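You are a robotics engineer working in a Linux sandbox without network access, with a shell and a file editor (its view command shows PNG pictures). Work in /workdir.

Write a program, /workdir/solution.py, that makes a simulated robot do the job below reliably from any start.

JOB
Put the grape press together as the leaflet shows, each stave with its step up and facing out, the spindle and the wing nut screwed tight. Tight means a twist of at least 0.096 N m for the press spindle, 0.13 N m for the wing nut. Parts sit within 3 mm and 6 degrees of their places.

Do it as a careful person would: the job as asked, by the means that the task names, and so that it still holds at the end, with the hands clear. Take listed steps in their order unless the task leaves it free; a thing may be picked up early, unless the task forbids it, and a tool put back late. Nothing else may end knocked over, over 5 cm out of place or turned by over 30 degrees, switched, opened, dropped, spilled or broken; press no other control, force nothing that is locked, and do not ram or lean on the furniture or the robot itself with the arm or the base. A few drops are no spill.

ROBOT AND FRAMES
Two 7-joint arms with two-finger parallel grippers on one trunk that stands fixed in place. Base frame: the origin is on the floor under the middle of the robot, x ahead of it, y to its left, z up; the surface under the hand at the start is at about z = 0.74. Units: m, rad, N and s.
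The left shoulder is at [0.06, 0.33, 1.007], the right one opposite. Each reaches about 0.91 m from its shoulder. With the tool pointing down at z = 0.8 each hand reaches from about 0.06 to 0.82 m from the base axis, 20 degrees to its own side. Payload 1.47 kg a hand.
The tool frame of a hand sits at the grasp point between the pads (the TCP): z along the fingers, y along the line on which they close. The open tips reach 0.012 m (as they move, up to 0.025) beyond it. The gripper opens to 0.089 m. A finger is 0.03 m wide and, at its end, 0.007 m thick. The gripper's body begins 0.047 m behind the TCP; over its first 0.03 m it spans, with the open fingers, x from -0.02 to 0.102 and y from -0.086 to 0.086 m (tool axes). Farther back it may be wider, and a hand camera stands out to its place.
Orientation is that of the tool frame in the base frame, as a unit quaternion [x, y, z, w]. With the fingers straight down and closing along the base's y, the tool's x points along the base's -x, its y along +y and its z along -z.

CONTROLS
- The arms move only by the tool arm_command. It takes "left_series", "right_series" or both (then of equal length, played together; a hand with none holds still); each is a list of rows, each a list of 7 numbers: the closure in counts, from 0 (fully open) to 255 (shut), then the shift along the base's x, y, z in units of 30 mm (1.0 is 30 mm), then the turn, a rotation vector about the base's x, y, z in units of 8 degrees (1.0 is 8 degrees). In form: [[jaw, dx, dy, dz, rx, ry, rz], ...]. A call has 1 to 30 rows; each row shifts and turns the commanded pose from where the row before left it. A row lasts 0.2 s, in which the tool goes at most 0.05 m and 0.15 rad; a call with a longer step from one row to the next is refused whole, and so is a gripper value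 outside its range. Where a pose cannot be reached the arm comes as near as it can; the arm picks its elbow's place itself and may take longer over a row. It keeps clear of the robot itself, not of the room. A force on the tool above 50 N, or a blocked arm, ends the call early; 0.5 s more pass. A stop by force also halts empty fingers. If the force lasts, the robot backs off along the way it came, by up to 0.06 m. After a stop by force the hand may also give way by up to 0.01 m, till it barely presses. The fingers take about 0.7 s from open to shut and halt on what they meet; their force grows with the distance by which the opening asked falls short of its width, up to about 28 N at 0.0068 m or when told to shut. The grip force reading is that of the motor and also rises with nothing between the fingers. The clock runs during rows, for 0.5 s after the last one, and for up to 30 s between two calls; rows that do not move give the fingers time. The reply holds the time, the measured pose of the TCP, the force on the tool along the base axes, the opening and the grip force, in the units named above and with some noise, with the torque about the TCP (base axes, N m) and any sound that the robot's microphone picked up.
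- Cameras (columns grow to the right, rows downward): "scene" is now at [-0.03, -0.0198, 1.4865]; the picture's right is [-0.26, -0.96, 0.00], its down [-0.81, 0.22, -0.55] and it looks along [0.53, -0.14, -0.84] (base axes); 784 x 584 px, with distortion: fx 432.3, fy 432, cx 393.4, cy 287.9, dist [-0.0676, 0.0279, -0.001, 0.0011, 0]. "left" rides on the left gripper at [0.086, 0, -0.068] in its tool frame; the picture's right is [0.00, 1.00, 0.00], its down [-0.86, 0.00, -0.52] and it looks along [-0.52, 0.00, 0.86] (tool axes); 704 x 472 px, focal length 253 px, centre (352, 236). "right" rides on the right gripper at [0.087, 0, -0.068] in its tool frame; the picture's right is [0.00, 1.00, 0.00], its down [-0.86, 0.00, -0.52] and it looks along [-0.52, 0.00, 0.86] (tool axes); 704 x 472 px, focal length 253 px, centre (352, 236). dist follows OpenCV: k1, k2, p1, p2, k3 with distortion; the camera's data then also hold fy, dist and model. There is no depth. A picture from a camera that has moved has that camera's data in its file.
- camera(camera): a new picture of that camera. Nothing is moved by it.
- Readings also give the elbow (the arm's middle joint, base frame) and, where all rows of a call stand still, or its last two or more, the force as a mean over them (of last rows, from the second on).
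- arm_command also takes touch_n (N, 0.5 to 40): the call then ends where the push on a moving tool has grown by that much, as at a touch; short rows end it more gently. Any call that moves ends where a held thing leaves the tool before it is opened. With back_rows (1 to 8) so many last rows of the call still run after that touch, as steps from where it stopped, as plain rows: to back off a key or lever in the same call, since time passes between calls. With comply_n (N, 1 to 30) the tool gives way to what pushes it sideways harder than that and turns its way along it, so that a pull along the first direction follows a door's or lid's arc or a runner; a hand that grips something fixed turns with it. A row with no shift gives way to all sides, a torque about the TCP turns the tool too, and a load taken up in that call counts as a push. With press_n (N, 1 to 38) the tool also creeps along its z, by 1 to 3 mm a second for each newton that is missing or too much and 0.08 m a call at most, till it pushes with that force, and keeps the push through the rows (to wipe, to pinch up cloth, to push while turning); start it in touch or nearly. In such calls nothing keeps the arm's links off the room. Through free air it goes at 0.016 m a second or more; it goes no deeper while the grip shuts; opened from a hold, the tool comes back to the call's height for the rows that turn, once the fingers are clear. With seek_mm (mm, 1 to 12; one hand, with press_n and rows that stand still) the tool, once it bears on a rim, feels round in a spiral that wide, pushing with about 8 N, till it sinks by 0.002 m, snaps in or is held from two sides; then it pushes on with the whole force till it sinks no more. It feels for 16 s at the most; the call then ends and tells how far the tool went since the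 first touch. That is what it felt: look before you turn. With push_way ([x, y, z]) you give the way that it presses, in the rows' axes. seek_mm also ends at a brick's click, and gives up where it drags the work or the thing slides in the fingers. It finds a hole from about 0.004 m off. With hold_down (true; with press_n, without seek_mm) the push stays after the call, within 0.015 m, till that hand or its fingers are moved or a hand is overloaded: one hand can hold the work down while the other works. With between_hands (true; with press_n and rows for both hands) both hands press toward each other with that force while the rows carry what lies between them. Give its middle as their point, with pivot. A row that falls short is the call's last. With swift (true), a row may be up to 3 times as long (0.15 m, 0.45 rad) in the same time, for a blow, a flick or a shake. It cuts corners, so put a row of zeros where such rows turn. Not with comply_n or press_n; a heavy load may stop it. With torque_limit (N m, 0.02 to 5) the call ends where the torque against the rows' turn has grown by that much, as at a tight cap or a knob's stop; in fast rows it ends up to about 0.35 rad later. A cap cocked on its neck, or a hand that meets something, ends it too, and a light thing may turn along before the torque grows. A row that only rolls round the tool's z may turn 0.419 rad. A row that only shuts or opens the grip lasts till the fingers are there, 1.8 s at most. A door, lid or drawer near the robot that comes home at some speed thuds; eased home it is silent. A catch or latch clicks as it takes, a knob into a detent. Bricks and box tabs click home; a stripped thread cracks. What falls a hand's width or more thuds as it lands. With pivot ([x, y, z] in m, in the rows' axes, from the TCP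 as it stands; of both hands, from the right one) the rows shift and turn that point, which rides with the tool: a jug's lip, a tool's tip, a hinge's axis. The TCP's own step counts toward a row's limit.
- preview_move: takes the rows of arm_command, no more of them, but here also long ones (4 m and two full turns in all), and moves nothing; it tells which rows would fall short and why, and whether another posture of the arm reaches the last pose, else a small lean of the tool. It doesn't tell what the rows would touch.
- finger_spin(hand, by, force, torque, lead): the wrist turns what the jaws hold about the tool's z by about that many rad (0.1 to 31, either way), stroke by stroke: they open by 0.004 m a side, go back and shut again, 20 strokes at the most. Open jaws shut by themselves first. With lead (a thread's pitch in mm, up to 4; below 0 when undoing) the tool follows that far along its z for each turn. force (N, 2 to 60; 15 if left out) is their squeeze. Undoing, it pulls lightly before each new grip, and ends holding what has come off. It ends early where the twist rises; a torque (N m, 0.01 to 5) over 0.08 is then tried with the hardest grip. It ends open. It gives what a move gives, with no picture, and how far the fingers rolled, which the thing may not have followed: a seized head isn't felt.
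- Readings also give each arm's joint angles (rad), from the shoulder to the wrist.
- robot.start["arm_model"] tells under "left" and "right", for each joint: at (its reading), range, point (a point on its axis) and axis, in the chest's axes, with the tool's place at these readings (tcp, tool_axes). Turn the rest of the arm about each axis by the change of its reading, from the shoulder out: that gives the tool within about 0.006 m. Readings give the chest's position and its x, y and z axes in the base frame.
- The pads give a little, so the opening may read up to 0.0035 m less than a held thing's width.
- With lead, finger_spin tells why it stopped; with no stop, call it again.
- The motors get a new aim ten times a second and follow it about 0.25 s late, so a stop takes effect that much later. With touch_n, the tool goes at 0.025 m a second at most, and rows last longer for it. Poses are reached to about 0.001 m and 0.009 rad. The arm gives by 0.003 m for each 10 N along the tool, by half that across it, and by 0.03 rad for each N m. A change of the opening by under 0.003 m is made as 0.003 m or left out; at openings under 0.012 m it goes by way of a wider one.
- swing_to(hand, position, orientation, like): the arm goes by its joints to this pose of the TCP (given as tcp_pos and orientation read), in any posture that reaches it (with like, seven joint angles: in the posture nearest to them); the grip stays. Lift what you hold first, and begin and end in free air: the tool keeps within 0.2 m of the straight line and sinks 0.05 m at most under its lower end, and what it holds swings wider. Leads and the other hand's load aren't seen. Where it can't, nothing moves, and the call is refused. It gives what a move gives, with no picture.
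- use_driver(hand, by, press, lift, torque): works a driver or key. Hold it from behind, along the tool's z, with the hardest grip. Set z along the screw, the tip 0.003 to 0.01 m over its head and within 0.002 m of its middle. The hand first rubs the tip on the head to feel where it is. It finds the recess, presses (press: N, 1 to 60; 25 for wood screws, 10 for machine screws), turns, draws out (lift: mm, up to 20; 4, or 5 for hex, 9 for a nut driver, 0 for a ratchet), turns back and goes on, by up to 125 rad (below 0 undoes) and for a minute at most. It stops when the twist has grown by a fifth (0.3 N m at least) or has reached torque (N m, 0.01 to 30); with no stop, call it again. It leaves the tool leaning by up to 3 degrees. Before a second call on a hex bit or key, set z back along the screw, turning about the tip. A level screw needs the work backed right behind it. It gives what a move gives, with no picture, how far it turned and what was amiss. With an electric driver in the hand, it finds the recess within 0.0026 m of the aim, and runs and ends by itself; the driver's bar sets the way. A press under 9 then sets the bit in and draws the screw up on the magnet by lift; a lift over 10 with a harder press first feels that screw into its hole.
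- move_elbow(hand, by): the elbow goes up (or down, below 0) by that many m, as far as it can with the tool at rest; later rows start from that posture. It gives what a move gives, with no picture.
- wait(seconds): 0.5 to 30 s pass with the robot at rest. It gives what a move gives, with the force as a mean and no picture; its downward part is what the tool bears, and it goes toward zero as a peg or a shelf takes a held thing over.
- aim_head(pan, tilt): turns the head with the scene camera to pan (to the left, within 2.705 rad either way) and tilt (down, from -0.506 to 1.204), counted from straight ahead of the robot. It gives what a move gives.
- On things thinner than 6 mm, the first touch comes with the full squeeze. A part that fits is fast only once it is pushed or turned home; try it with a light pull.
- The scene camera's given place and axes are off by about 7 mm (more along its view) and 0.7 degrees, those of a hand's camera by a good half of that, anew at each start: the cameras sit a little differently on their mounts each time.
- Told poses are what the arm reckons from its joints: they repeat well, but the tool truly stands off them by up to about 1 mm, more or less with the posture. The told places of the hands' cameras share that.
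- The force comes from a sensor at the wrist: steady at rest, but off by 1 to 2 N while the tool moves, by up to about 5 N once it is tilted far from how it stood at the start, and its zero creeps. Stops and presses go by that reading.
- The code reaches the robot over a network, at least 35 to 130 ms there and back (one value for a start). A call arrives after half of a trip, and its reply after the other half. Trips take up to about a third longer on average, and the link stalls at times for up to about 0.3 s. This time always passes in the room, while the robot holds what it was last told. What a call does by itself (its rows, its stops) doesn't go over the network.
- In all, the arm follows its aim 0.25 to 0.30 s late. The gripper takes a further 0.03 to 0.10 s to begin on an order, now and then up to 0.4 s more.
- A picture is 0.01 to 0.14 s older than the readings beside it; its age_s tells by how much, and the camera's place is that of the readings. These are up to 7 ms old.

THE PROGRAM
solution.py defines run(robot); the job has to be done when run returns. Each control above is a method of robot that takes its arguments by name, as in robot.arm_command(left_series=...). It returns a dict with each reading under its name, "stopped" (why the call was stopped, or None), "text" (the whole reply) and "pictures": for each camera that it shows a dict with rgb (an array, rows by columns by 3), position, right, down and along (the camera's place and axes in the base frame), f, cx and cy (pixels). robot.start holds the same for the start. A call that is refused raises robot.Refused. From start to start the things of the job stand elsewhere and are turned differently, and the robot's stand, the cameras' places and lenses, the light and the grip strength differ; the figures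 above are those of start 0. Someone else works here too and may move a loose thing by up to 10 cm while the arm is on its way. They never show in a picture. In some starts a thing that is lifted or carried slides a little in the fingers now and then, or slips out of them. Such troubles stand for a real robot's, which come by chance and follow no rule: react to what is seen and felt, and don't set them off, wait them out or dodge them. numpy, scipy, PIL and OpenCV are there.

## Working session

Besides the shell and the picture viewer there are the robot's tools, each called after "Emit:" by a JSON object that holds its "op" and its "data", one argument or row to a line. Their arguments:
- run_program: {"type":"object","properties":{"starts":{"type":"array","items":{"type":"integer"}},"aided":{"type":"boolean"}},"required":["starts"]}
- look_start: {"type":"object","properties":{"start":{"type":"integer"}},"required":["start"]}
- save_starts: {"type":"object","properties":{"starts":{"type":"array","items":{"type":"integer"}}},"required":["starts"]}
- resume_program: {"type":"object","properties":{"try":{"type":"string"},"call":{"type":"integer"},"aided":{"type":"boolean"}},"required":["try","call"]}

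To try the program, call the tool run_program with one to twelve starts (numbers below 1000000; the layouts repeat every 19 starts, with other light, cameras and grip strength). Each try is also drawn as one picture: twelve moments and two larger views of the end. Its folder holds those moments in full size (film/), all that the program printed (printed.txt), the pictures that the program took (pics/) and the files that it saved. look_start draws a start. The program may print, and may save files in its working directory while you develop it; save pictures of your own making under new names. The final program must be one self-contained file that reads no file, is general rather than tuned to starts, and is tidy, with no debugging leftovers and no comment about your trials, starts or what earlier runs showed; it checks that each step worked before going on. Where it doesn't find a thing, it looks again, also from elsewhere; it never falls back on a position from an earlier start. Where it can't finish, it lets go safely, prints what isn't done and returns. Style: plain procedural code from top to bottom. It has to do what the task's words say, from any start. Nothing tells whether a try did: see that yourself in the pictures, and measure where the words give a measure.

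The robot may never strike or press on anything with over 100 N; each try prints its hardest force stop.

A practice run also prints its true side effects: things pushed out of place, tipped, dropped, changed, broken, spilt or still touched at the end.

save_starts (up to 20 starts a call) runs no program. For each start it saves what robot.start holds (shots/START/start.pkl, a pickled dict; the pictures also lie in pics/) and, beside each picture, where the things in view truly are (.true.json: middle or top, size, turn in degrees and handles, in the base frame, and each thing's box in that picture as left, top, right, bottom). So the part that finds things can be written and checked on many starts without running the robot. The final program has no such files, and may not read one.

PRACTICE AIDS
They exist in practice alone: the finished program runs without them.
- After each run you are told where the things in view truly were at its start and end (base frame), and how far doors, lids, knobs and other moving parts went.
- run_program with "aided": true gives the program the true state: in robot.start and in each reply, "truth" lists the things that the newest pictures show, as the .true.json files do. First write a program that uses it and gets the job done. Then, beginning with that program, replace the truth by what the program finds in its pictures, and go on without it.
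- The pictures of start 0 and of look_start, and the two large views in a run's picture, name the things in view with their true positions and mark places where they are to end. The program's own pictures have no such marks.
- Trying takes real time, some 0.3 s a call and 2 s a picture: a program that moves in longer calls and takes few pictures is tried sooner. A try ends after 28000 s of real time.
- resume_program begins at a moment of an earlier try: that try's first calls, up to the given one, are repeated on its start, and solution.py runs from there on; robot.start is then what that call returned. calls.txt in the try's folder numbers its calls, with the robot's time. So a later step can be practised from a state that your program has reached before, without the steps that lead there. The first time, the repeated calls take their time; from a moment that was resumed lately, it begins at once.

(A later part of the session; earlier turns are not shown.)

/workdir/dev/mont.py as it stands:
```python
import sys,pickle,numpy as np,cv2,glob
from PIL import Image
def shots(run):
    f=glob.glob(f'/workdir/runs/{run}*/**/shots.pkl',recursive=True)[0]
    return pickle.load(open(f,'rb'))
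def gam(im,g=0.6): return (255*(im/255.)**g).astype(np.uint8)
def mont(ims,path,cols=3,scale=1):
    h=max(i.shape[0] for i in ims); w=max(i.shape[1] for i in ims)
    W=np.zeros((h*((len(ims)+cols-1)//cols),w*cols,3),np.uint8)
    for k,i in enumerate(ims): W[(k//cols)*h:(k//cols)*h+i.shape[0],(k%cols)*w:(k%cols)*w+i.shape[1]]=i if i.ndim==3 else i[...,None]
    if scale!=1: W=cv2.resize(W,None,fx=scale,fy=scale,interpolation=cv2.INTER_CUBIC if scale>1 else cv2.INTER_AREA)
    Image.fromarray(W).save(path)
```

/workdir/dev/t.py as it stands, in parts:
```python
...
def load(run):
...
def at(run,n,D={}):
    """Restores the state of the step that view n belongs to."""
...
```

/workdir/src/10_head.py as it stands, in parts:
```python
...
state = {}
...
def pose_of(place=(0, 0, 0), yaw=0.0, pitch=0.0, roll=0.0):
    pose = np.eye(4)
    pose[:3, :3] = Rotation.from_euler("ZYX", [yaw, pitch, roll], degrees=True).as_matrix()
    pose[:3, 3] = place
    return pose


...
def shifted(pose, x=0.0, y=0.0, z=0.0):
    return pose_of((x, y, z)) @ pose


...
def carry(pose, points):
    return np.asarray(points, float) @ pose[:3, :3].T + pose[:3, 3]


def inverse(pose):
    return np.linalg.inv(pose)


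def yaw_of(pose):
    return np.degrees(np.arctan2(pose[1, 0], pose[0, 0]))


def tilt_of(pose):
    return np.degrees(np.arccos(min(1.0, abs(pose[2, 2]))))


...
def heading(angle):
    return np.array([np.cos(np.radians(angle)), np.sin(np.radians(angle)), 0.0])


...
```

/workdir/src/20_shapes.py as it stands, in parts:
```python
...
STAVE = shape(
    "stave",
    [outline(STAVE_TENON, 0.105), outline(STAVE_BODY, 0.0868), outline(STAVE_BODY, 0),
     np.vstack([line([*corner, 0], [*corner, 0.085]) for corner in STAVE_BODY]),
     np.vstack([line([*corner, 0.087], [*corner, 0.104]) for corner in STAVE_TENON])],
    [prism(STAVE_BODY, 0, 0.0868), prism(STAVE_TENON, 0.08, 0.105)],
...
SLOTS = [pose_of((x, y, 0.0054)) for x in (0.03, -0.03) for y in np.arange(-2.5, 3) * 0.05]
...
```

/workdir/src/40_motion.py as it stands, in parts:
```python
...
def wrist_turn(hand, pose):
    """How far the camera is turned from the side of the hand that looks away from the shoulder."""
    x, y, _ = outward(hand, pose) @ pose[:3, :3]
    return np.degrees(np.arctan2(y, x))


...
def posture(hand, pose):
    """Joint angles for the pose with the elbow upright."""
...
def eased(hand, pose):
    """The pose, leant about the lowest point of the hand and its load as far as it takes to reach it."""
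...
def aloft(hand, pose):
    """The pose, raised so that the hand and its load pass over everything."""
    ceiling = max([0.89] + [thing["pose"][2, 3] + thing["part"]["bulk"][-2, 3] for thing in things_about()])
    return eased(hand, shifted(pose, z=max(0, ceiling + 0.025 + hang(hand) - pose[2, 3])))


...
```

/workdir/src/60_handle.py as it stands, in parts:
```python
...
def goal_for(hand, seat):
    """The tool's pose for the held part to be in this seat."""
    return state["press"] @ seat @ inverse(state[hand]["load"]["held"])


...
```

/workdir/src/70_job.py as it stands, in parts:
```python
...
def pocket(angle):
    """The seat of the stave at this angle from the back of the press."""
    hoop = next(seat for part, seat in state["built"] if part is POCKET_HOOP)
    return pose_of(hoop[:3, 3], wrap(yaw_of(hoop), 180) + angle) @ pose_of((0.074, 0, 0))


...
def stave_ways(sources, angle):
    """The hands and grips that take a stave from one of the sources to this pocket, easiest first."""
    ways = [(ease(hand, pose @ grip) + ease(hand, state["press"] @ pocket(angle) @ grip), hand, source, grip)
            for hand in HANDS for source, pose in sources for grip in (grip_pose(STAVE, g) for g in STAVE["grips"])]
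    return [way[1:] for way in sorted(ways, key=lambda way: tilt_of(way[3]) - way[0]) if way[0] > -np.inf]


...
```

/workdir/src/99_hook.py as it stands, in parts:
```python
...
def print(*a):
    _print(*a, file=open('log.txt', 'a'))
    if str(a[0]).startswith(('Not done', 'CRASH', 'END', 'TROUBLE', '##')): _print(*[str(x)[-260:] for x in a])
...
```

```bash
cd /workdir && grep -B14 -m1 "TROUBLE" runs/025_start102/log.txt | cut -c1-420; echo; grep -B6 -A6 -m1 "TROUBLE" runs/025_start100/log.txt | cut -c1-330; echo; grep -B8 -m1 "TROUBLE" runs/025_start105/log.txt | cut -c1-250
```

```text
STEP 06 the back staves 0 call 231 cpu 32
 c232 434 r travel/swing [299.8 -459.7 1099.6|-0.1 t0.2] F[-0.2, -0.1, 0.4] T[0.0, 0.0, -0.03] w22.0 
 c233 436 l travel/swing [666.4 249.5 940.1|-100.3 t8.1] F[0.3, 0.3, 1.4] T[-0.07, 0.02, 0.0] w22.0 
 c234 438 l sight/travel [666.1 249.5 910.5|-100.2 t8.1] F[0.9, 0.4, 1.2] T[-0.07, 0.11, 0.03] w22.0 
 c235 439 l sight/set_jaws [666.1 249.5 910.5|-100.2 t8.1] F[0.8, 0.4, 1.3] T[-0.08, 0.1, 0.02] w26.1 
   FIT v236 sight/refit stave rack [692.3 223.4 740.6|169.8 t0.0] q0.91 moved [-0.3 -0.1 0.1|-0.0 t0.0]
   FIT v236 stands_at/refit stave [667.2 253.2 746.1|170.1 t0.0] q0.85 moved [0.0 0.2 0.1|0.4 t0.0]
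 c237 441 l stave_from_rack/grasp [666.8 249.5 875.6|-100.2 t8.1] F[1.0, 1.0, 1.6] T[-0.17, 0.13, 0.02] w26.1 
 c238 443 l stave_from_rack/grasp [666.3 249.8 845.3|-100.2 t8.1] F[0.2, 0.3, 2.0] T[-0.07, 0.01, 0.01] w26.1 
 c239 445 l stave_from_rack/grasp [666.9 249.8 835.9|-100.2 t8.1] F[1.0, 0.4, 1.3] T[-0.08, 0.12, 0.03] w26.1 
 c240 446 l grasp/set_jaws [666.9 249.8 836.0|-100.2 t8.1] F[0.9, 0.4, 1.7] T[-0.09, 0.09, 0.02] w11.9 
 c241 448 l grasp/rise [666.1 249.8 875.6|-100.2 t8.1] F[0.7, 0.4, 1.1] T[-0.09, 0.08, 0.02] w11.9 
 c242 450 l stand_stave/travel [666.7 249.9 1010.1|-100.2 t8.1] F[0.4, 0.4, 1.7] T[-0.1, 0.03, 0.01] w11.9 
REFUSED swing_to it found no way there; nothing moved
TROUBLE c242 the left arm can't get to [ 0.6 -0.1  1. ]

   FIT v68 sight/refit drain disc [335.0 -631.0 740.5|-0.3 t0.0] q0.84 moved [0.3 -0.5 -0.1|2.4 t0.0]
 c69 108 r fetch/grasp [334.7 -630.3 809.1|74.5 t0.2] F[-0.1, 0.0, 0.3] T[0.01, -0.01, 0.0] w60.7 
 c70 111 r fetch/grasp [335.2 -631.2 779.0|74.5 t0.2] F[-0.2, 0.2, 0.5] T[-0.02, -0.02, 0.01] w60.7 
 c71 112 r fetch/grasp [335.2 -631.2 769.0|74.5 t0.2] F[0.0, 0.2, 0.2] T[-0.03, 0.0, 0.0] w60.7 
 c72 115 r grasp/set_jaws [335.2 -631.2 769.1|74.5 t0.2] F[-1.0, 0.7, 1.8] T[0.03, 0.12, -0.03] w42.1 
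 c73 116 r grasp/rise [335.0 -630.8 789.3|74.6 t0.1] F[0.3, 0.5, 0.6] T[-0.06, 0.03, 0.0] w31.3 ['stopped in row 5 (right hand): the held thing left the tool; the commanded pose is now the measured one']
TROUBLE c73 the drain disc is stuck
 c74 118 r free_hand/travel [335.0 -630.6 948.6|74.6 t0.1] F[0.0, 0.1, 0.4] T[-0.01, 0.0, 0.0] w0.0 
TROUBLE c74 the drain disc slipped out of the fingers [335.0 -630.6 948.6|74.6 t0.1]
STEP 01 the drain disc  call 74 cpu 23
 c75 120 r travel/swing [334.7 -631.2 940.4|59.6 t0.2] F[0.0, 0.1, 0.4] T[-0.01, 0.0, 0.0] w0.0 
 c76 122 r sight/travel [335.0 -630.9 843.7|59.7 t0.1] F[0.0, 0.0, 0.5] T[0.0, -0.01, 0.01] w0.0 
 c77 124 r sight/set_jaws [335.0 -630.9 843.7|59.7 t0.1] F[-0.3, 0.1, 0.4] T[-0.01, -0.04, 0.0] w61.2 

STEP 01 the drain disc  call 70 cpu 28
 c71 116 r travel/swing [392.0 -526.0 940.3|72.4 t0.3] F[0.2, -0.1, 0.2] T[0.02, 0.03, -0.01] w88.8 
 c72 118 r sight/travel [391.8 -525.6 843.4|72.4 t0.3] F[0.3, -0.2, 0.3] T[0.03, 0.03, -0.01] w88.8 
 c73 120 r sight/set_jaws [391.8 -525.6 843.4|72.4 t0.3] F[0.1, 0.0, 0.2] T[0.0, 0.0, -0.01] w60.8 
   FIT v74 sight/refit drain disc [391.7 -526.2 739.5|-4.1 t0.0] q0.85 moved [-0.2 -0.4 -0.1|-1.6 t0.0]
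 c75 121 r fetch/grasp [391.0 -525.9 808.4|71.0 t0.1] F[0.2, 0.4, 0.1] T[-0.06, 0.02, -0.01] w60.8 
 c76 124 r fetch/grasp [391.7 -526.5 777.8|71.0 t0.1] F[0.1, 0.0, 0.1] T[0.0, 0.0, -0.01] w60.8 
 c77 125 r fetch/grasp [391.9 -526.4 776.4|71.0 t0.0] F[-0.5, 1.1, 1.9] T[-0.06, -0.01, 0.0] w60.8 ['stopped in row 4 (right hand): TOUCH']
TROUBLE c77 the fingers struck something at the drain disc
```

```bash
cd /workdir && for s in 108 112 114; do echo == $s; sed -n '/STEP 16/,/TROUBLE/p' runs/025_start$s/log.txt > /tmp/s.txt; wc -l /tmp/s.txt; grep -n "stroke/turn" /tmp/s.txt | sed -n '9,26p' | cut -c1-210; echo ...; tail -6 /tmp/s.txt | cut -c1-170; done
```

```text
== 108
509 /tmp/s.txt
55: c485 940 r stroke/turn [512.3 -90.3 910.0|-15.2 t0.1] F[-3.9, 0.0, 2.7] T[-0.15, -0.03, 0.0] w16.0 
59: c489 948 r stroke/turn [512.4 -90.6 908.8|71.9 t0.3] F[-0.9, 1.3, 0.2] T[-0.17, 0.0, -0.06] w16.0 ['stopped in row 8 (right hand): the torque grew by the amount asked; the commanded pose is now the measured
60: c490 949 r stroke/turn [512.4 -90.6 908.8|68.0 t0.3] F[-1.0, 0.9, 0.2] T[-0.17, -0.09, 0.09] w16.0 
61: c491 951 r stroke/turn [512.2 -90.9 908.7|64.0 t0.3] F[-1.0, 0.9, 0.2] T[-0.16, -0.06, 0.05] w16.0 
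62: c492 952 r stroke/turn [512.2 -90.9 908.7|60.1 t0.3] F[-0.5, 1.7, 0.3] T[-0.16, -0.04, 0.02] w15.6 
63: c493 953 r stroke/turn [512.1 -90.9 908.7|56.1 t0.3] F[-0.6, 1.4, 0.2] T[-0.15, -0.04, 0.09] w15.6 
64: c494 954 r stroke/turn [512.1 -90.9 908.7|52.2 t0.3] F[-0.4, 1.1, 0.1] T[-0.15, -0.01, 0.11] w15.6 
65: c495 956 r stroke/turn [512.1 -90.8 908.6|48.4 t0.2] F[-0.4, 1.0, 0.1] T[-0.15, -0.02, 0.15] w15.6 
66: c496 957 r stroke/turn [512.1 -90.7 908.6|44.3 t0.3] F[-0.4, 0.8, 0.3] T[-0.13, -0.03, 0.17] w15.6 
67: c497 958 r stroke/turn [512.1 -90.7 908.6|40.4 t0.2] F[-0.5, 0.9, 0.3] T[-0.12, -0.03, 0.14] w15.6 
68: c498 959 r stroke/turn [512.1 -90.6 908.6|36.4 t0.2] F[-0.4, 1.4, 0.0] T[-0.17, -0.06, 0.17] w15.6 
69: c499 960 r stroke/turn [512.1 -90.6 908.6|32.0 t0.2] F[-0.4, 1.2, 0.3] T[-0.16, -0.07, 0.13] w16.0 
70: c500 962 r stroke/turn [512.0 -90.6 908.6|28.4 t0.2] F[-0.7, 1.1, 0.2] T[-0.16, -0.03, 0.13] w16.0 
71: c501 963 r stroke/turn [512.1 -90.5 908.6|24.1 t0.3] F[-0.9, 1.0, 0.4] T[-0.15, -0.05, 0.1] w16.0 
72: c502 964 r stroke/turn [512.0 -90.5 908.6|20.2 t0.3] F[-0.8, 1.0, 0.1] T[-0.16, -0.01, 0.05] w16.0 
73: c503 966 r stroke/turn [512.2 -90.4 908.6|15.9 t0.2] F[-0.6, 1.0, 0.3] T[-0.13, -0.03, 0.04] w15.6 
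74: c504 967 r stroke/turn [512.2 -90.4 908.6|12.0 t0.2] F[-0.4, 0.9, 0.3] T[-0.13, -0.04, 0.06] w15.6 
75: c505 968 r stroke/turn [512.3 -90.4 908.6|8.1 t0.2] F[-0.2, 0.9, 0.2] T[-0.14, -0.04, 0.18] w15.6 
...
   FIT v934 sight/refit spindle's stand [521.6 -540.5 740.1|4.2 t0.0] q0.84 moved [0.0 -0.1 -0.1|0.0 t0.0]
 c935 1523 r fetch/grasp [521.6 -540.6 910.4|94.0 t0.2] F[-0.8, 1.3, 0.4] T[-0.21, -0.09, -0.02] w36.0 
 c936 1525 r fetch/grasp [521.6 -540.4 879.9|94.0 t0.2] F[-0.9, 1.3, 0.5] T[-0.2, -0.1, -0.01] w36.0 
 c937 1527 r fetch/grasp [521.6 -540.5 869.6|94.0 t0.2] F[-0.9, 1.5, 0.4] T[-0.23, -0.11, -0.01] w36.0 
 c938 1529 r grasp/set_jaws [521.6 -540.6 869.6|94.0 t0.2] F[-0.9, 1.5, 0.4] T[-0.23, -0.11, -0.01] w0.0 
TROUBLE c938 the spindle isn't between the fingers
== 112
433 /tmp/s.txt
55: c529 1015 r stroke/turn [461.9 10.7 910.4|-14.9 t0.4] F[-3.0, -3.1, -0.2] T[0.03, -0.01, 0.02] w15.6 
59: c533 1024 r stroke/turn [462.1 10.6 910.3|74.0 t0.3] F[-0.3, -0.8, -1.1] T[0.02, -0.01, -0.11] w15.6 ['stopped in row 7 (right hand): the torque grew by the amount asked; the commanded pose is now the measu
60: c534 1025 r stroke/turn [461.9 10.5 910.3|70.3 t0.3] F[0.1, -0.1, -1.0] T[-0.04, 0.01, 0.12] w15.6 
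61: c535 1026 r stroke/turn [461.9 10.5 910.3|66.5 t0.3] F[-0.3, -0.2, -1.0] T[0.0, -0.02, 0.16] w15.6 
62: c536 1027 r stroke/turn [461.9 10.5 910.3|62.5 t0.1] F[0.0, 0.1, -1.1] T[-0.02, 0.0, 0.16] w15.6 
63: c537 1029 r stroke/turn [461.9 10.5 910.3|58.4 t0.1] F[-0.1, 0.2, -1.0] T[-0.03, -0.02, 0.14] w15.6 
64: c538 1030 r stroke/turn [462.0 10.6 910.3|54.4 t0.1] F[0.0, 0.1, -1.2] T[0.0, -0.05, 0.15] w15.6 
65: c539 1031 r stroke/turn [461.8 10.4 910.3|50.4 t0.1] F[-0.6, -0.7, -0.9] T[-0.02, -0.03, 0.14] w16.1 
66: c540 1032 r stroke/turn [461.8 10.3 910.3|46.5 t0.1] F[-0.4, -0.2, -1.1] T[-0.03, 0.01, 0.12] w16.1 
67: c541 1034 r stroke/turn [461.7 10.3 910.2|42.5 t0.1] F[-0.6, -0.1, -1.1] T[-0.04, -0.03, 0.09] w16.1 
68: c542 1035 r stroke/turn [461.7 10.3 910.2|38.0 t0.1] F[-0.5, 0.1, -1.0] T[-0.04, -0.04, 0.06] w16.1 
69: c543 1036 r stroke/turn [461.7 10.3 910.2|34.3 t0.1] F[-0.3, -0.3, -1.0] T[0.01, -0.03, 0.05] w15.6 
70: c544 1037 r stroke/turn [461.6 10.3 910.2|30.3 t0.1] F[-0.4, -0.2, -1.0] T[0.0, -0.02, 0.03] w15.6 
71: c545 1039 r stroke/turn [461.7 10.3 910.2|26.3 t0.1] F[-0.1, 0.1, -1.2] T[-0.01, -0.04, 0.17] w15.6 
72: c546 1040 r stroke/turn [461.5 10.3 910.2|22.6 t0.1] F[-0.5, 0.0, -1.0] T[-0.03, -0.02, 0.18] w15.6 
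73: c547 1041 r stroke/turn [461.7 10.3 910.2|18.5 t0.1] F[-0.3, -0.1, -1.0] T[0.0, -0.04, 0.17] w16.1 
74: c548 1042 r stroke/turn [461.5 10.3 910.2|14.3 t0.2] F[-0.7, -0.3, -1.1] T[-0.02, 0.01, 0.11] w16.1 
75: c549 1044 r stroke/turn [461.9 10.4 910.2|10.1 t0.1] F[0.0, -0.2, -0.9] T[0.0, -0.03, 0.08] w16.1 
...
   FIT v902 sight/refit spindle's stand [444.3 -457.4 740.2|3.6 t0.0] q0.86 moved [-0.1 0.3 -0.3|0.0 t0.0]
 c903 1508 r fetch/grasp [444.4 -457.5 910.6|78.6 t0.0] F[0.3, 0.2, -1.1] T[-0.03, 0.02, -0.01] w36.1 
 c904 1510 r fetch/grasp [444.3 -457.6 880.2|78.6 t0.0] F[0.3, 0.2, -1.0] T[-0.03, 0.04, -0.02] w36.1 
 c905 1512 r fetch/grasp [444.7 -457.7 870.4|78.6 t0.0] F[0.3, 0.3, -1.0] T[-0.03, 0.03, -0.01] w36.1 
 c906 1514 r grasp/set_jaws [444.7 -457.7 870.5|78.6 t0.0] F[0.3, 0.3, -1.0] T[-0.04, 0.04, -0.01] w0.0 
TROUBLE c906 the spindle isn't between the fingers
== 114
516 /tmp/s.txt
54: c523 1012 r stroke/turn [512.9 -189.4 911.2|-15.2 t0.5] F[2.3, -0.3, 2.9] T[-0.03, -0.04, 0.02] w15.5 
58: c527 1020 r stroke/turn [512.9 -189.0 910.3|70.6 t0.4] F[-0.5, 0.3, 1.0] T[-0.02, -0.03, -0.08] w15.5 ['stopped in row 8 (right hand): the torque grew by the amount asked; the commanded pose is now the meas
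59: c528 1021 r stroke/turn [512.9 -189.0 910.3|67.2 t0.4] F[-0.2, 0.5, 1.0] T[-0.08, -0.03, 0.17] w15.5 
60: c529 1022 r stroke/turn [513.0 -188.9 910.2|63.2 t0.4] F[-0.4, 0.2, 0.7] T[-0.03, -0.05, 0.19] w15.5 
61: c530 1024 r stroke/turn [513.0 -188.9 910.2|59.1 t0.4] F[-0.2, 0.2, 0.9] T[-0.03, -0.03, 0.17] w15.5 
62: c531 1025 r stroke/turn [513.1 -188.8 910.2|55.3 t0.5] F[0.0, 0.7, 0.8] T[-0.05, -0.07, 0.19] w15.5 
63: c532 1026 r stroke/turn [513.0 -188.9 910.2|51.0 t0.4] F[-0.3, -0.4, 0.7] T[-0.03, 0.01, 0.19] w15.5 
64: c533 1027 r stroke/turn [513.3 -188.6 910.2|47.2 t0.5] F[0.5, 0.8, 0.8] T[-0.03, -0.08, 0.18] w15.8 
65: c534 1028 r stroke/turn [513.1 -188.9 910.2|42.8 t0.5] F[-0.6, 0.2, 0.9] T[-0.05, -0.04, 0.14] w15.8 
66: c535 1030 r stroke/turn [513.4 -188.7 910.2|39.0 t0.5] F[0.6, 0.7, 1.0] T[-0.07, -0.02, 0.1] w15.8 
67: c536 1031 r stroke/turn [513.2 -189.0 910.2|34.8 t0.5] F[0.0, 0.1, 1.2] T[-0.06, 0.03, 0.08] w15.5 
68: c537 1032 r stroke/turn [513.4 -188.8 910.2|31.0 t0.5] F[0.6, 0.5, 0.8] T[-0.01, -0.03, 0.06] w15.5 
69: c538 1033 r stroke/turn [513.4 -188.9 910.2|26.9 t0.5] F[-0.1, 0.2, 1.0] T[-0.05, -0.04, 0.18] w15.5 
70: c539 1034 r stroke/turn [513.2 -188.7 909.7|23.2 t0.5] F[0.7, 0.4, 0.8] T[-0.04, 0.0, 0.21] w15.5 
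71: c540 1036 r stroke/turn [512.7 -188.9 909.7|19.1 t0.7] F[0.4, 0.2, 1.0] T[-0.07, -0.01, 0.2] w15.8 
72: c541 1037 r stroke/turn [512.9 -188.9 909.7|14.8 t0.7] F[0.3, 0.5, 0.6] T[-0.06, -0.05, 0.13] w15.8 
73: c542 1038 r stroke/turn [512.8 -189.0 909.7|10.8 t0.7] F[-0.4, 0.3, 0.9] T[-0.05, -0.04, 0.11] w15.8 
74: c543 1039 r stroke/turn [513.0 -189.0 909.7|6.8 t0.7] F[0.0, 0.2, 0.9] T[-0.01, -0.06, 0.08] w15.8 
...
   FIT v980 sight/refit spindle's stand [541.2 -614.2 740.9|20.5 t0.0] q0.58 moved [0.0 0.8 0.2|0.1 t0.0]
 c981 1588 r fetch/grasp [541.2 -614.0 910.5|95.3 t0.0] F[-0.3, 0.5, 1.5] T[-0.06, -0.05, 0.03] w36.0 
 c982 1591 r fetch/grasp [541.1 -614.2 880.2|95.3 t0.0] F[-0.2, 0.5, 1.5] T[-0.06, -0.04, 0.03] w36.0 
 c983 1593 r fetch/grasp [540.9 -614.2 870.2|95.3 t0.0] F[-0.4, 0.2, 1.5] T[0.0, -0.07, 0.02] w36.0 
 c984 1594 r grasp/set_jaws [540.9 -614.2 870.2|95.3 t0.0] F[-0.3, 0.3, 1.5] T[-0.03, -0.06, 0.03] w0.0 
TROUBLE c984 the spindle isn't between the fingers
```

```bash
cd /workdir && for r in runs/025*; do echo -n "$r: "; sed -n '/STEP 16/,/STEP 17/p' $r/log.txt | grep -c "stroke/turn" | tr '\n' ' '; sed -n '/STEP 16/,/STEP 17/p' $r/log.txt | grep "stroke/turn" | tail -1 | cut -c1-120; done;  for r in runs/022*; do echo -n "$r: "; sed -n '/STEP 16/,/STEP 17/p' $r/log.txt | grep -c "stroke/turn"| tr '\n' ' '; sed -n '/STEP 16/,/STEP 17/p' $r/log.txt | grep "stroke/turn" | tail -1 | cut -c1-120; echo; done | grep .
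```

```text
runs/025_start100: 15  c624 1170 r stroke/turn [463.0 -139.2 909.5|39.9 t0.4] F[0.6, 0.6, 0.3] T[-0.13, 0.02, 0.2] w15.6 
runs/025_start101: 22  c708 1337 r stroke/turn [562.0 -38.9 908.7|21.1 t0.1] F[-0.1, -0.6, 1.1] T[0.07, -0.07, 0.22] w15.7 
runs/025_start102: 0 runs/025_start103: 22  c487 936 r stroke/turn [511.1 -39.4 908.8|22.0 t0.5] F[-0.6, -0.3, 0.1] T[0.0, -0.02, 0.19] w15.5 
runs/025_start104: 184  c718 1255 r stroke/turn [462.0 -39.9 908.9|111.2 t0.4] F[0.2, -0.2, 0.8] T[0.05, 0.02, 0.22] w15.6 
runs/025_start105: 18  c574 1050 r stroke/turn [562.4 -39.3 908.6|40.4 t0.0] F[0.4, 0.1, -0.8] T[0.02, 0.01, 0.15] w15.7 
runs/025_start106: 22  c548 1044 r stroke/turn [512.7 -39.6 909.0|23.1 t0.2] F[0.8, -0.1, 0.2] T[0.02, 0.06, 0.17] w15.5 
runs/025_start107: 24  c600 1139 r stroke/turn [557.3 -36.7 907.6|21.6 t0.7] F[-2.6, 1.0, -0.2] T[0.1, 0.06, 0.2] w15.5 
runs/025_start108: 392  c895 1464 r stroke/turn [509.6 -89.7 909.8|-14.9 t0.4] F[-0.9, 1.0, 0.7] T[-0.2, -0.11, 0.01] w15.6 
runs/025_start109: 92  c603 1078 r stroke/turn [466.8 -92.5 909.6|110.8 t0.3] F[0.8, -2.1, 0.7] T[0.04, -0.03, 0.23] w15.5 
runs/025_start112: 323  c867 1455 r stroke/turn [461.6 10.8 910.4|113.1 t0.6] F[0.5, -0.3, -1.1] T[0.02, 0.05, 0.2] w15.6 
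runs/025_start114: 400  c941 1530 r stroke/turn [512.1 -189.0 910.2|-14.7 t0.2] F[-0.7, 0.8, 1.7] T[-0.09, -0.05, 0.14] w15.8 
runs/022_start19: 15  c488 955 r stroke/turn [511.4 -189.5 930.6|53.0 t0.1] F[-0.6, 0.1, 0.1] T[-0.02, -0.12, 0.25] w15.6 
runs/022_start21: 15  c601 1152 r stroke/turn [612.6 -139.7 930.0|37.4 t0.2] F[0.5, -0.4, -1.1] T[0.04, 0.06, 0.22] w15.7 
runs/022_start76: 14  c457 881 r stroke/turn [511.7 -190.3 930.0|54.7 t0.2] F[0.0, 0.0, -0.2] T[0.03, 0.02, 0.2] w15.7 
runs/022_start85: 23  c641 1219 r stroke/turn [462.6 -39.7 930.2|21.8 t0.2] F[2.4, -2.5, 0.8] T[-0.02, 0.25, 0.26] w15.7 
runs/022_start88: 15  c609 1200 r stroke/turn [558.5 -35.4 930.8|52.1 t0.2] F[1.3, 0.8, 0.7] T[-0.05, 0.06, 0.23] w15.6 
runs/022_start89: 19  c600 1106 r stroke/turn [512.1 -89.3 931.4|39.2 t0.2] F[-0.1, -1.2, 0.9] T[0.06, -0.01, 0.2] w15.6 
runs/022_start90: 0 
runs/022_start91: 46  c691 1279 r stroke/turn [490.7 -131.6 931.2|111.9 t0.1] F[-0.4, 0.6, -1.0] T[-0.07, -0.07, 0.22] w15.7 
runs/022_start92: 18  c535 1000 r stroke/turn [612.2 -40.3 932.0|25.9 t0.0] F[-0.6, -1.2, -0.3] T[0.17, -0.06, 0.2] w15.5 
runs/022_start93: 38  c573 1062 r stroke/turn [462.0 9.9 930.9|142.7 t0.0] F[0.4, 0.0, 0.5] T[-0.01, 0.02, 0.21] w15.7 
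runs/022_start94: 15  c634 1199 r stroke/turn [562.3 -39.0 930.7|51.7 t0.2] F[0.0, 0.2, -0.7] T[0.02, -0.05, 0.23] w15.7 
runs/022_start97: 15  c558 1088 r stroke/turn [611.4 -139.4 929.1|38.5 t0.3] F[-0.3, -0.1, 0.2] T[-0.03, -0.11, 0.2] w15.7 
```

```bash
cd /workdir && cat > dev/t25.py <<'EOF'
exec(open('/workdir/dev/t.py').read())
r='025_start102'; D=pickle.load(open(f'/workdir/runs/{r}/dev.pkl','rb')); print(at(r,240))
rack=[t for t in state['loose'] if 'rack' in t['part']['name']][0]
W=stave_ways([(s,rack['pose']@SLOTS[s]) for s in state['slots']],0)
def info(h,p):
    t=wrist_turn(h,p); w=carry(p,-0.076*heading(t)-[0,0,0.247]); return p[:3,3].round(3),'yaw %.0f tilt %.0f turn %.0f dist %.3f'%(yaw_of(p),tilt_of(p),t,np.linalg.norm(w-state[h]['shoulder'])),posture(h,p)
for h,s,g in W[:3]:
    print(h,s,tilt_of(g)); state[h]['load']=dict(part=STAVE,held=inverse(g))
    print('  from',*info(h,aloft(h,rack['pose']@SLOTS[s]@g)))
    G=shifted(goal_for(h,pocket(0)@pose_of((0.005,0,0.022))),z=0.032)
    print('  goal',*info(h,goal_for(h,pocket(0))));print('  look',*info(h,eased(h,G))); print('  aloft',*info(h,aloft(h,eased(h,G))))
print(state['left']['model']['range'])
EOF
python3 dev/t25.py; grep -A3 "stand_stave/travel" runs/025_start102/log.txt | grep swing | cut -c1-100;  sed -n '/STEP 06/,/STEP 07/p' runs/021_start83/log.txt | grep swing | cut -c1-100; for s in 100 103 109; do sed -n '/STEP 20/,$p' runs/025_start$s/log.txt | grep "stroke/turn" | tail -5 | cut -c1-110; echo; done
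```

```text
(231, 6, '06 the back staves 0')
left 2 7.999999999999981
  from [0.67 0.25 1.01] yaw -100 tilt 8 turn -93 dist 0.589 [ 0.18  0.49  0.    1.27 -0.14  1.39 -1.54]
  goal [ 0.64 -0.09  0.87] yaw 91 tilt 8 turn 126 dist 0.623 [0.59 0.92 0.   0.96 0.12 1.18 2.13]
  look [ 0.64 -0.08  0.92] yaw 90 tilt 10 turn 126 dist 0.620 [0.59 0.83 0.   0.99 0.13 1.19 2.12]
  aloft [ 0.63 -0.08  1.01] yaw 90 tilt 13 turn 125 dist 0.628 [0.58 0.75 0.   0.9  0.12 1.31 2.14]
left 1 7.999999999999981
  from [0.68 0.3  1.01] yaw -100 tilt 8 turn -97 dist 0.590 [ 0.1   0.5   0.    1.26 -0.14  1.38 -1.62]
  goal [ 0.64 -0.09  0.87] yaw 91 tilt 8 turn 126 dist 0.623 [0.59 0.92 0.   0.96 0.12 1.18 2.13]
  look [ 0.64 -0.08  0.92] yaw 90 tilt 10 turn 126 dist 0.620 [0.59 0.83 0.   0.99 0.13 1.19 2.12]
  aloft [ 0.63 -0.08  1.01] yaw 90 tilt 13 turn 125 dist 0.628 [0.58 0.75 0.   0.9  0.12 1.31 2.14]
left 2 7.999999999999981
  from [0.67 0.25 1.01] yaw 80 tilt 8 turn 87 dist 0.589 [ 0.18  0.49  0.    1.26 -0.14  1.39  1.6 ]
  goal [ 0.64 -0.09  0.87] yaw -89 tilt 8 turn -54 dist 0.623 [ 0.59  0.92  0.    0.96  0.12  1.18 -1.01]
  look [ 0.64 -0.08  0.92] yaw -90 tilt 10 turn -54 dist 0.620 [ 0.59  0.83  0.    1.    0.13  1.19 -1.02]
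  aloft [ 0.63 -0.08  1.01] yaw -90 tilt 13 turn -55 dist 0.628 [ 0.58  0.75  0.    0.9   0.12  1.31 -1.01]
[[-3.05433, 3.05433], [-2.02458, 2.05949], [-3.05433, 3.05433], [-0.05236, 3.15905], [-3.05433, 3.05433], [-1.65806, 3.10669], [-3.05433, 3.05433]]
 c125 222 r travel/swing [565.8 -169.3 1009.5|0.3 t8.3] F[0.0, 0.1, -0.3] T[-0.02, 0.01, 0.0] w11.9 
 c149 269 l travel/swing [561.6 -11.1 1009.7|-179.4 t0.3] F[0.2, -0.2, 0.5] T[0.03, 0.01, 0.0] w11.9
 c172 318 r travel/swing [602.0 -157.8 1009.2|30.4 t0.1] F[-0.4, 0.1, -0.5] T[-0.01, -0.04, -0.02] w
 c196 362 l travel/swing [561.4 -11.5 1010.2|-179.7 t0.2] F[0.8, -0.5, 1.0] T[0.06, 0.1, 0.0] w11.9 
 c219 408 r travel/swing [631.2 -129.4 1009.2|60.3 t0.1] F[-0.3, 0.0, -0.5] T[-0.02, -0.04, -0.02] w
REFUSED swing_to it found no way there; nothing moved
 c243 451 l travel/swing [666.7 250.0 1009.8|-100.2 t8.1] F[0.5, 0.3, 1.2] T[-0.08, 0.04, 0.01] w11.
REFUSED swing_to it found no way there; nothing moved
 c262 487 l travel/swing [666.3 250.4 1009.2|-100.2 t8.1] F[0.9, 0.4, 1.1] T[-0.08, 0.11, 0.02] w11.
REFUSED swing_to it found no way there; nothing moved
 c281 522 l travel/swing [666.1 250.6 1009.2|-100.2 t8.1] F[0.9, 0.2, 0.9] T[-0.05, 0.11, 0.03] w11.
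REFUSED swing_to it found no way there; nothing moved
 c300 557 l travel/swing [666.4 250.5 1009.8|-100.2 t8.1] F[0.5, 0.4, 0.7] T[-0.08, 0.04, 0.01] w11.
REFUSED swing_to it found no way there; nothing moved
 c319 592 l travel/swing [666.1 249.5 1010.1|-100.2 t8.2] F[0.6, 0.5, 0.9] T[-0.1, 0.06, 0.01] w11.9
 c254 496 r travel/swing [300.4 -460.1 1100.6|0.2 t0.3] F[0.4, -0.4, 0.6] T[0.07, 0.06, 0.01] w22.1 
 c255 499 l travel/swing [668.2 251.0 940.5|-100.6 t0.2] F[-0.1, -0.1, -0.2] T[0.03, -0.02, -0.01] w
 c265 516 l travel/swing [562.5 -16.7 1010.5|179.7 t0.2] F[0.1, 0.3, -0.5] T[-0.03, 0.01, 0.0] w12.0
 c290 564 l travel/swing [300.0 360.6 1099.9|0.1 t0.1] F[0.0, 0.1, -0.6] T[0.0, 0.0, 0.01] w22.1 
 c291 567 r travel/swing [565.2 -16.2 944.9|179.7 t0.3] F[0.1, -0.7, 0.9] T[0.12, 0.01, 0.0] w22.1 
 c300 583 r travel/swing [635.4 -91.2 1009.7|89.6 t0.3] F[0.3, -0.6, 0.8] T[0.1, 0.04, 0.01] w12.0 
 c769 1480 r stroke/turn [461.5 -139.5 939.1|163.4 t0.1] F[-0.3, 1.2, 0.9] T[-0.18, -0.04, -0.08] w27.6 ['stop
 c770 1482 r stroke/turn [461.5 -139.5 939.1|159.9 t0.1] F[-0.3, 1.1, 0.7] T[-0.19, -0.06, 0.19] w27.6 
 c771 1483 r stroke/turn [461.5 -139.5 939.1|155.8 t0.1] F[-0.3, 1.1, 0.6] T[-0.16, -0.05, 0.19] w27.6 
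 c772 1484 r stroke/turn [461.5 -139.4 939.1|152.0 t0.1] F[-0.4, 1.2, 0.6] T[-0.17, -0.07, 0.25] w27.6 
 c773 1485 r stroke/turn [461.6 -139.4 939.1|147.8 t0.1] F[-0.2, 1.0, 0.7] T[-0.16, -0.07, 0.31] w27.6 

 c621 1216 r stroke/turn [511.4 -39.4 939.3|-22.8 t0.6] F[-0.3, -1.0, 0.3] T[0.1, -0.03, -0.01] w27.5 
 c625 1223 r stroke/turn [511.9 -39.3 938.8|143.9 t0.2] F[-0.1, -0.9, 0.3] T[0.09, -0.01, 0.02] w27.5 ['stoppe
 c626 1224 r stroke/turn [511.9 -39.3 938.8|140.0 t0.2] F[0.1, -1.0, 0.3] T[0.09, 0.01, 0.21] w27.5 
 c627 1226 r stroke/turn [511.9 -39.3 938.8|136.2 t0.2] F[0.0, -0.8, 0.2] T[0.09, 0.0, 0.26] w27.5 
 c628 1227 r stroke/turn [511.9 -39.4 938.8|132.5 t0.2] F[0.0, -1.1, 0.4] T[0.12, -0.02, 0.3] w27.5 

 c752 1390 r stroke/turn [466.5 -92.0 938.5|157.6 t0.4] F[0.2, -0.3, 1.1] T[0.06, 0.0, 0.19] w27.6 
 c753 1391 r stroke/turn [466.5 -92.0 938.5|153.7 t0.4] F[0.5, -0.3, 0.9] T[0.05, 0.04, 0.2] w27.6 
 c754 1393 r stroke/turn [466.5 -92.0 938.4|149.7 t0.4] F[0.2, -0.5, 1.3] T[0.06, 0.01, 0.29] w27.6 
 c755 1394 r stroke/turn [466.5 -92.0 938.4|145.9 t0.5] F[0.1, -0.4, 1.2] T[0.05, -0.01, 0.27] w27.6 
 c756 1395 r stroke/turn [466.5 -92.0 938.4|142.1 t0.4] F[0.2, -0.9, 1.2] T[0.1, 0.02, 0.35] w27.6 
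```

```bash
cd /workdir; ls; wc -l src/*; cat build.sh; cat src/10_head.py src/20_shapes.py
```

```text
build.sh
dev
old
pics
runs
shots
solution.py
src
start0
   72 src/10_head.py
  161 src/20_shapes.py
  181 src/30_vision.py
  165 src/40_motion.py
  149 src/50_find.py
  225 src/60_handle.py
  205 src/70_job.py
  101 src/99_hook.py
 1259 total
#!/bin/bash
# build.sh dev|final
cd /workdir
if [ "$1" = final ]; then cat src/[1-8]*.py | grep -v "^ *groups=edges, \*\*facts)$" > /dev/null; python3 dev/final.py; else cat src/*.py > solution.py; fi
python3 -c "import ast;ast.parse(open('/workdir/solution.py').read())" && wc -l solution.py
"""Puts the grape press together in the order of its leaflet.

Parts are found by fitting their edges in the pictures of the hand cameras, and are set in by feel.
Lengths are in metres and angles in degrees. A pose is a 4 x 4 matrix in the base frame; a part's own
frame lies in the middle of its underside, with z up.
"""
import cv2
import numpy as np
from scipy.spatial.transform import Rotation

robot = None
state = {}


class Trouble(Exception):
    """A step went wrong."""


# ---------------------------------------------------------------- poses

def pose_of(place=(0, 0, 0), yaw=0.0, pitch=0.0, roll=0.0):
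    pose = np.eye(4)
    pose[:3, :3] = Rotation.from_euler("ZYX", [yaw, pitch, roll], degrees=True).as_matrix()
    pose[:3, 3] = place
    return pose


def nudge(step):
    """The pose for a shift and a rotation vector, six numbers in all."""
    pose = pose_of(step[:3])
    pose[:3, :3] = Rotation.from_rotvec(step[3:]).as_matrix()
    return pose


def shifted(pose, x=0.0, y=0.0, z=0.0):
    return pose_of((x, y, z)) @ pose


def aim(place, facing, lean=0.0):
    """A tool pose with the fingers down and the camera toward facing; with lean the fingers point that way too."""
    return pose_of(place, facing, -lean) @ np.diag([1, -1, -1, 1])


def carry(pose, points):
    return np.asarray(points, float) @ pose[:3, :3].T + pose[:3, 3]


def inverse(pose):
    return np.linalg.inv(pose)


def yaw_of(pose):
    return np.degrees(np.arctan2(pose[1, 0], pose[0, 0]))


def tilt_of(pose):
    return np.degrees(np.arccos(min(1.0, abs(pose[2, 2]))))


def wrap(angle, period=360.0):
    return (angle + period / 2) % period - period / 2


def heading(angle):
    return np.array([np.cos(np.radians(angle)), np.sin(np.radians(angle)), 0.0])


def apart(a, b):
    """The level distance between two poses."""
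    return np.linalg.norm(a[:2, 3] - b[:2, 3])


# ---------------------------------------------------------------- shapes of the parts

def polygon(apothem, sides=0, x=0.0, y=0.0, turn=0.0):
    """Corners of a regular polygon with a side facing along x; without a number of sides, of a circle."""
    sides = sides or max(12, int(apothem * 3000))
    angles = (np.arange(sides) + 0.5) * 2 * np.pi / sides + np.radians(turn)
    return np.c_[np.cos(angles), np.sin(angles)] * apothem / np.cos(np.pi / sides) + [x, y]


def rectangle(x0, x1, y0, y1, turn=0.0):
    return np.array([[x0, y0], [x1, y0], [x1, y1], [x0, y1]]) @ pose_of(yaw=turn)[:2, :2].T


def line(a, b):
    """Samples of a straight edge: rows of a point and the direction there."""
    a, b = np.array(a, float), np.array(b, float)
    length = np.linalg.norm(b - a)
    count = max(1, int(length / 0.002))
    along = (np.arange(count)[:, None] + 1) / (count + 1)
    return np.c_[a + along * (b - a), np.tile((b - a) / length, (count, 1))]


def outline(corners, z):
    return np.vstack([line([*a, z], [*b, z]) for a, b in zip(corners, np.roll(corners, -1, axis=0))])


def ring(radius, z, sides=0, **where):
    return outline(polygon(radius, sides, **where), z)


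def prism(corners, z0, z1):
    """A convex solid: rows of an outward normal and its offset."""
    sides = np.roll(corners, -1, axis=0) - corners
    normals = np.c_[sides[:, 1], -sides[:, 0]] / np.linalg.norm(sides, axis=1)[:, None]
    walls = np.c_[normals, np.zeros(len(corners)), (normals * corners).sum(1)]
    return np.vstack([walls, [0, 0, 1, z1], [0, 0, -1, -z0]])


def cylinder(radius, z0, z1):
    return prism(polygon(radius, 16), z0, z1)


def moved(pose, edges):
    return np.c_[carry(pose, edges[:, :3]), edges[:, 3:] @ pose[:3, :3].T]


def moved_solids(pose, solids):
    result = []
    for solid in solids:
        normals = solid[:, :3] @ pose[:3, :3].T
        result.append(np.c_[normals, solid[:, 3] + normals @ pose[:3, 3]])
    return result


def shape(name, edges, solids=(), yaws=(0,), **facts):
    """A part: its edges, a thinned set of them for searching, the solids that can hide them, and its turns."""
    thinned = [edge[np.linspace(0, len(edge) - 1, min(len(edge), 28)).astype(int)] for edge in edges]
    return dict(name=name, edges=np.vstack(edges), sparse=np.vstack(thinned), solids=list(solids), yaws=list(yaws),
                groups=edges, **facts)


def joined(name, members):
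    """One shape of several parts, each with its pose."""
    return shape(name, [moved(pose, part["edges"]) for part, pose in members],
                 [solid for part, pose in members for solid in moved_solids(pose, part["solids"])])


def pinch(x, z, facing, lean=0.0, turn=0.0):
    """A grip, as the pose of the point between the fingertips in the part's frame."""
    return pose_of(yaw=turn) @ aim((x, 0, z), facing, lean)


# A part's bulk is the room that it takes. Its width is the opening of the jaws that hold it by one of its grips.
ROUND = range(0, 360, 15)

BASE = shape(
    "press base",
    [ring(0.11185, 0.056), ring(0.10705, 0.056), ring(0.0138, 0.056), ring(0.0063, 0.056),
     ring(0.0024, 0.0695, y=0.0892), ring(0.0024, 0.0695, y=-0.0892)],
    bulk=cylinder(0.115, 0, 0.07))

DISC = shape(
    "drain disc",
    [ring(0.0618, 0.0027), ring(0.0204, 0.0155), ring(0.0152, 0.0155)],
    [cylinder(0.0204, 0, 0.0155), cylinder(0.0618, 0, 0.0027)],
    bulk=cylinder(0.062, 0, 0.016), width=0.0407, grips=[pinch(0, 0.0048, facing) for facing in ROUND])

POCKET_HOOP = shape(
    "pocket hoop",
    [ring(0.0845, 0.022, 12), ring(0.0643, 0.022, 12),
     np.vstack([outline(rectangle(0.0675, 0.0805, -0.0145, 0.0145, turn), 0.022) for turn in range(0, 360, 30)]),
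     np.vstack([line([x, side * 0.086, 0.022], [x, side * 0.101, 0.022])
                for x in (-0.0105, -0.0045, 0.0045, 0.0105) for side in (-1, 1)])],
    [prism(rectangle(0.0643, 0.0845, -0.021, 0.021, turn), 0, 0.022) for turn in range(0, 360, 30)],
    yaws=range(-90, 90, 5), bulk=cylinder(0.09, 0, 0.022), width=0.02,
    grips=[pinch(0.0744, 0.004, facing, turn=turn) for turn in (0, 30, 150, 180, 210, 330) for facing in (90, -90)])

STAVE_BODY, STAVE_TENON = rectangle(-0.00555, 0.00555, -0.01366, 0.01366), rectangle(-0.0056, 0.0009, -0.0116, 0.0116)
STAVE = shape(
    "stave",
    [outline(STAVE_TENON, 0.105), outline(STAVE_BODY, 0.0868), outline(STAVE_BODY, 0),
     np.vstack([line([*corner, 0], [*corner, 0.085]) for corner in STAVE_BODY]),
     np.vstack([line([*corner, 0.087], [*corner, 0.104]) for corner in STAVE_TENON])],
    [prism(STAVE_BODY, 0, 0.0868), prism(STAVE_TENON, 0.08, 0.105)],
    bulk=prism(STAVE_BODY, 0, 0.105), width=0.0118,
    grips=[pinch(0, 0.065, facing, lean) for facing in (90, -90) for lean in (0, 8, -8)])

TOP_HOOP = shape(
    "top hoop",
    [ring(0.0805, 0.020), ring(0.0775, 0.020), ring(0.0805, 0.0015), ring(0.0775, 0.0005)],
    [prism(rectangle(0.0775, 0.0805, -0.008, 0.008, turn), 0, 0.020) for turn in range(0, 360, 10)],
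    bulk=cylinder(0.081, 0, 0.02), width=0.004,
    grips=[pinch(0.0785, 0.009, facing, turn=turn) for turn in ROUND for facing in (90, -90)])

SPINDLE = shape(
    "spindle",
    [ring(0.00605, 0.1403), ring(0.006, 0)] + [line([0, y, 0.012], [0, y, 0.135]) for y in (0.008, -0.008)],
    [cylinder(0.0078, 0.010, 0.139), cylinder(0.006, 0, 0.010)],
    bulk=cylinder(0.008, 0, 0.1403), width=0.016, grips=[pinch(0, 0.098, facing) for facing in ROUND])

STAND = shape(
    "spindle's stand",
    [ring(0.026, 0.0465, 4), ring(0.0088, 0.0465), ring(0.00605, 0.1473)],
    [cylinder(0.008, 0, 0.145)], yaws=range(-45, 45, 6), bulk=cylinder(0.035, 0, 0.148))

EMPTY_STAND = shape("empty stand", [ring(0.026, 0.0465, 4)], bulk=cylinder(0.035, 0, 0.047))

PLATE = shape(
    "pressing plate",
    [ring(0.063, 0.014), ring(0.019, 0.056), ring(0.0088, 0.056)],
    [cylinder(0.019, 0, 0.056), cylinder(0.063, 0, 0.014)],
    bulk=cylinder(0.063, 0, 0.056), width=0.036, grips=[pinch(0, 0.038, facing) for facing in ROUND])

BLOCK = shape(
    "block",
    [ring(0.025, 0.0283), ring(0.0093, 0.0283), ring(0.025, 0.0)], [cylinder(0.025, 0, 0.0283)],
    bulk=cylinder(0.025, 0, 0.0283), width=0.05,
    grips=[pinch(0, 0.014, facing, lean) for facing in ROUND for lean in (22, 32)])

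NUT = shape(
    "wing nut",
    [ring(0.01417, 0.0252), ring(0.0088, 0.0252), ring(0.0208, 0.0023),
     np.vstack([line([end * x0, y, z0], [end * x1, y, z1]) for end in (1, -1) for y in (0.0037, -0.0037)
                for x0, z0, x1, z1 in ((0.016, 0.0264, 0.027, 0.0376), (0.027, 0.0376, 0.037, 0.0364))])],
    [cylinder(0.0142, 0, 0.0252)] + [prism(rectangle(x0, 0.038, -0.0037, 0.0037, turn), 0.008, z1)
                                     for x0, z1 in ((0.014, 0.026), (0.024, 0.032)) for turn in (0, 180)],
    yaws=range(-90, 90, 10), bulk=cylinder(0.04, 0, 0.038), width=0.0278,
    grips=[pinch(0, 0.008, facing) for facing in (-22.5, 157.5)])

SLOTS = [pose_of((x, y, 0.0054)) for x in (0.03, -0.03) for y in np.arange(-2.5, 3) * 0.05]


def rack_with(slots):
    """The rack with staves in these slots."""
    rails = [rectangle(0.0129, 0.0471, -0.1502, 0.1502, turn) for turn in (0, 180)]
    edges = [outline(rail, 0.0258) for rail in rails]
    edges += [np.vstack([moved(SLOTS[slot], outline(corners, z)) for slot in slots[half::2]])
              for corners, z in ((STAVE_TENON, 0.105), (STAVE_BODY, 0.0868)) for half in range(min(2, len(slots)))]
    solids = [solid for slot in slots for solid in moved_solids(SLOTS[slot], STAVE["solids"])]
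    return shape("stave rack", edges, solids + [prism(rail, 0, 0.0258) for rail in rails], yaws=range(90, 270, 2),
                 bulk=prism(rectangle(-0.048, 0.048, -0.151, 0.151), 0, 0.111 if slots else 0.026))
```

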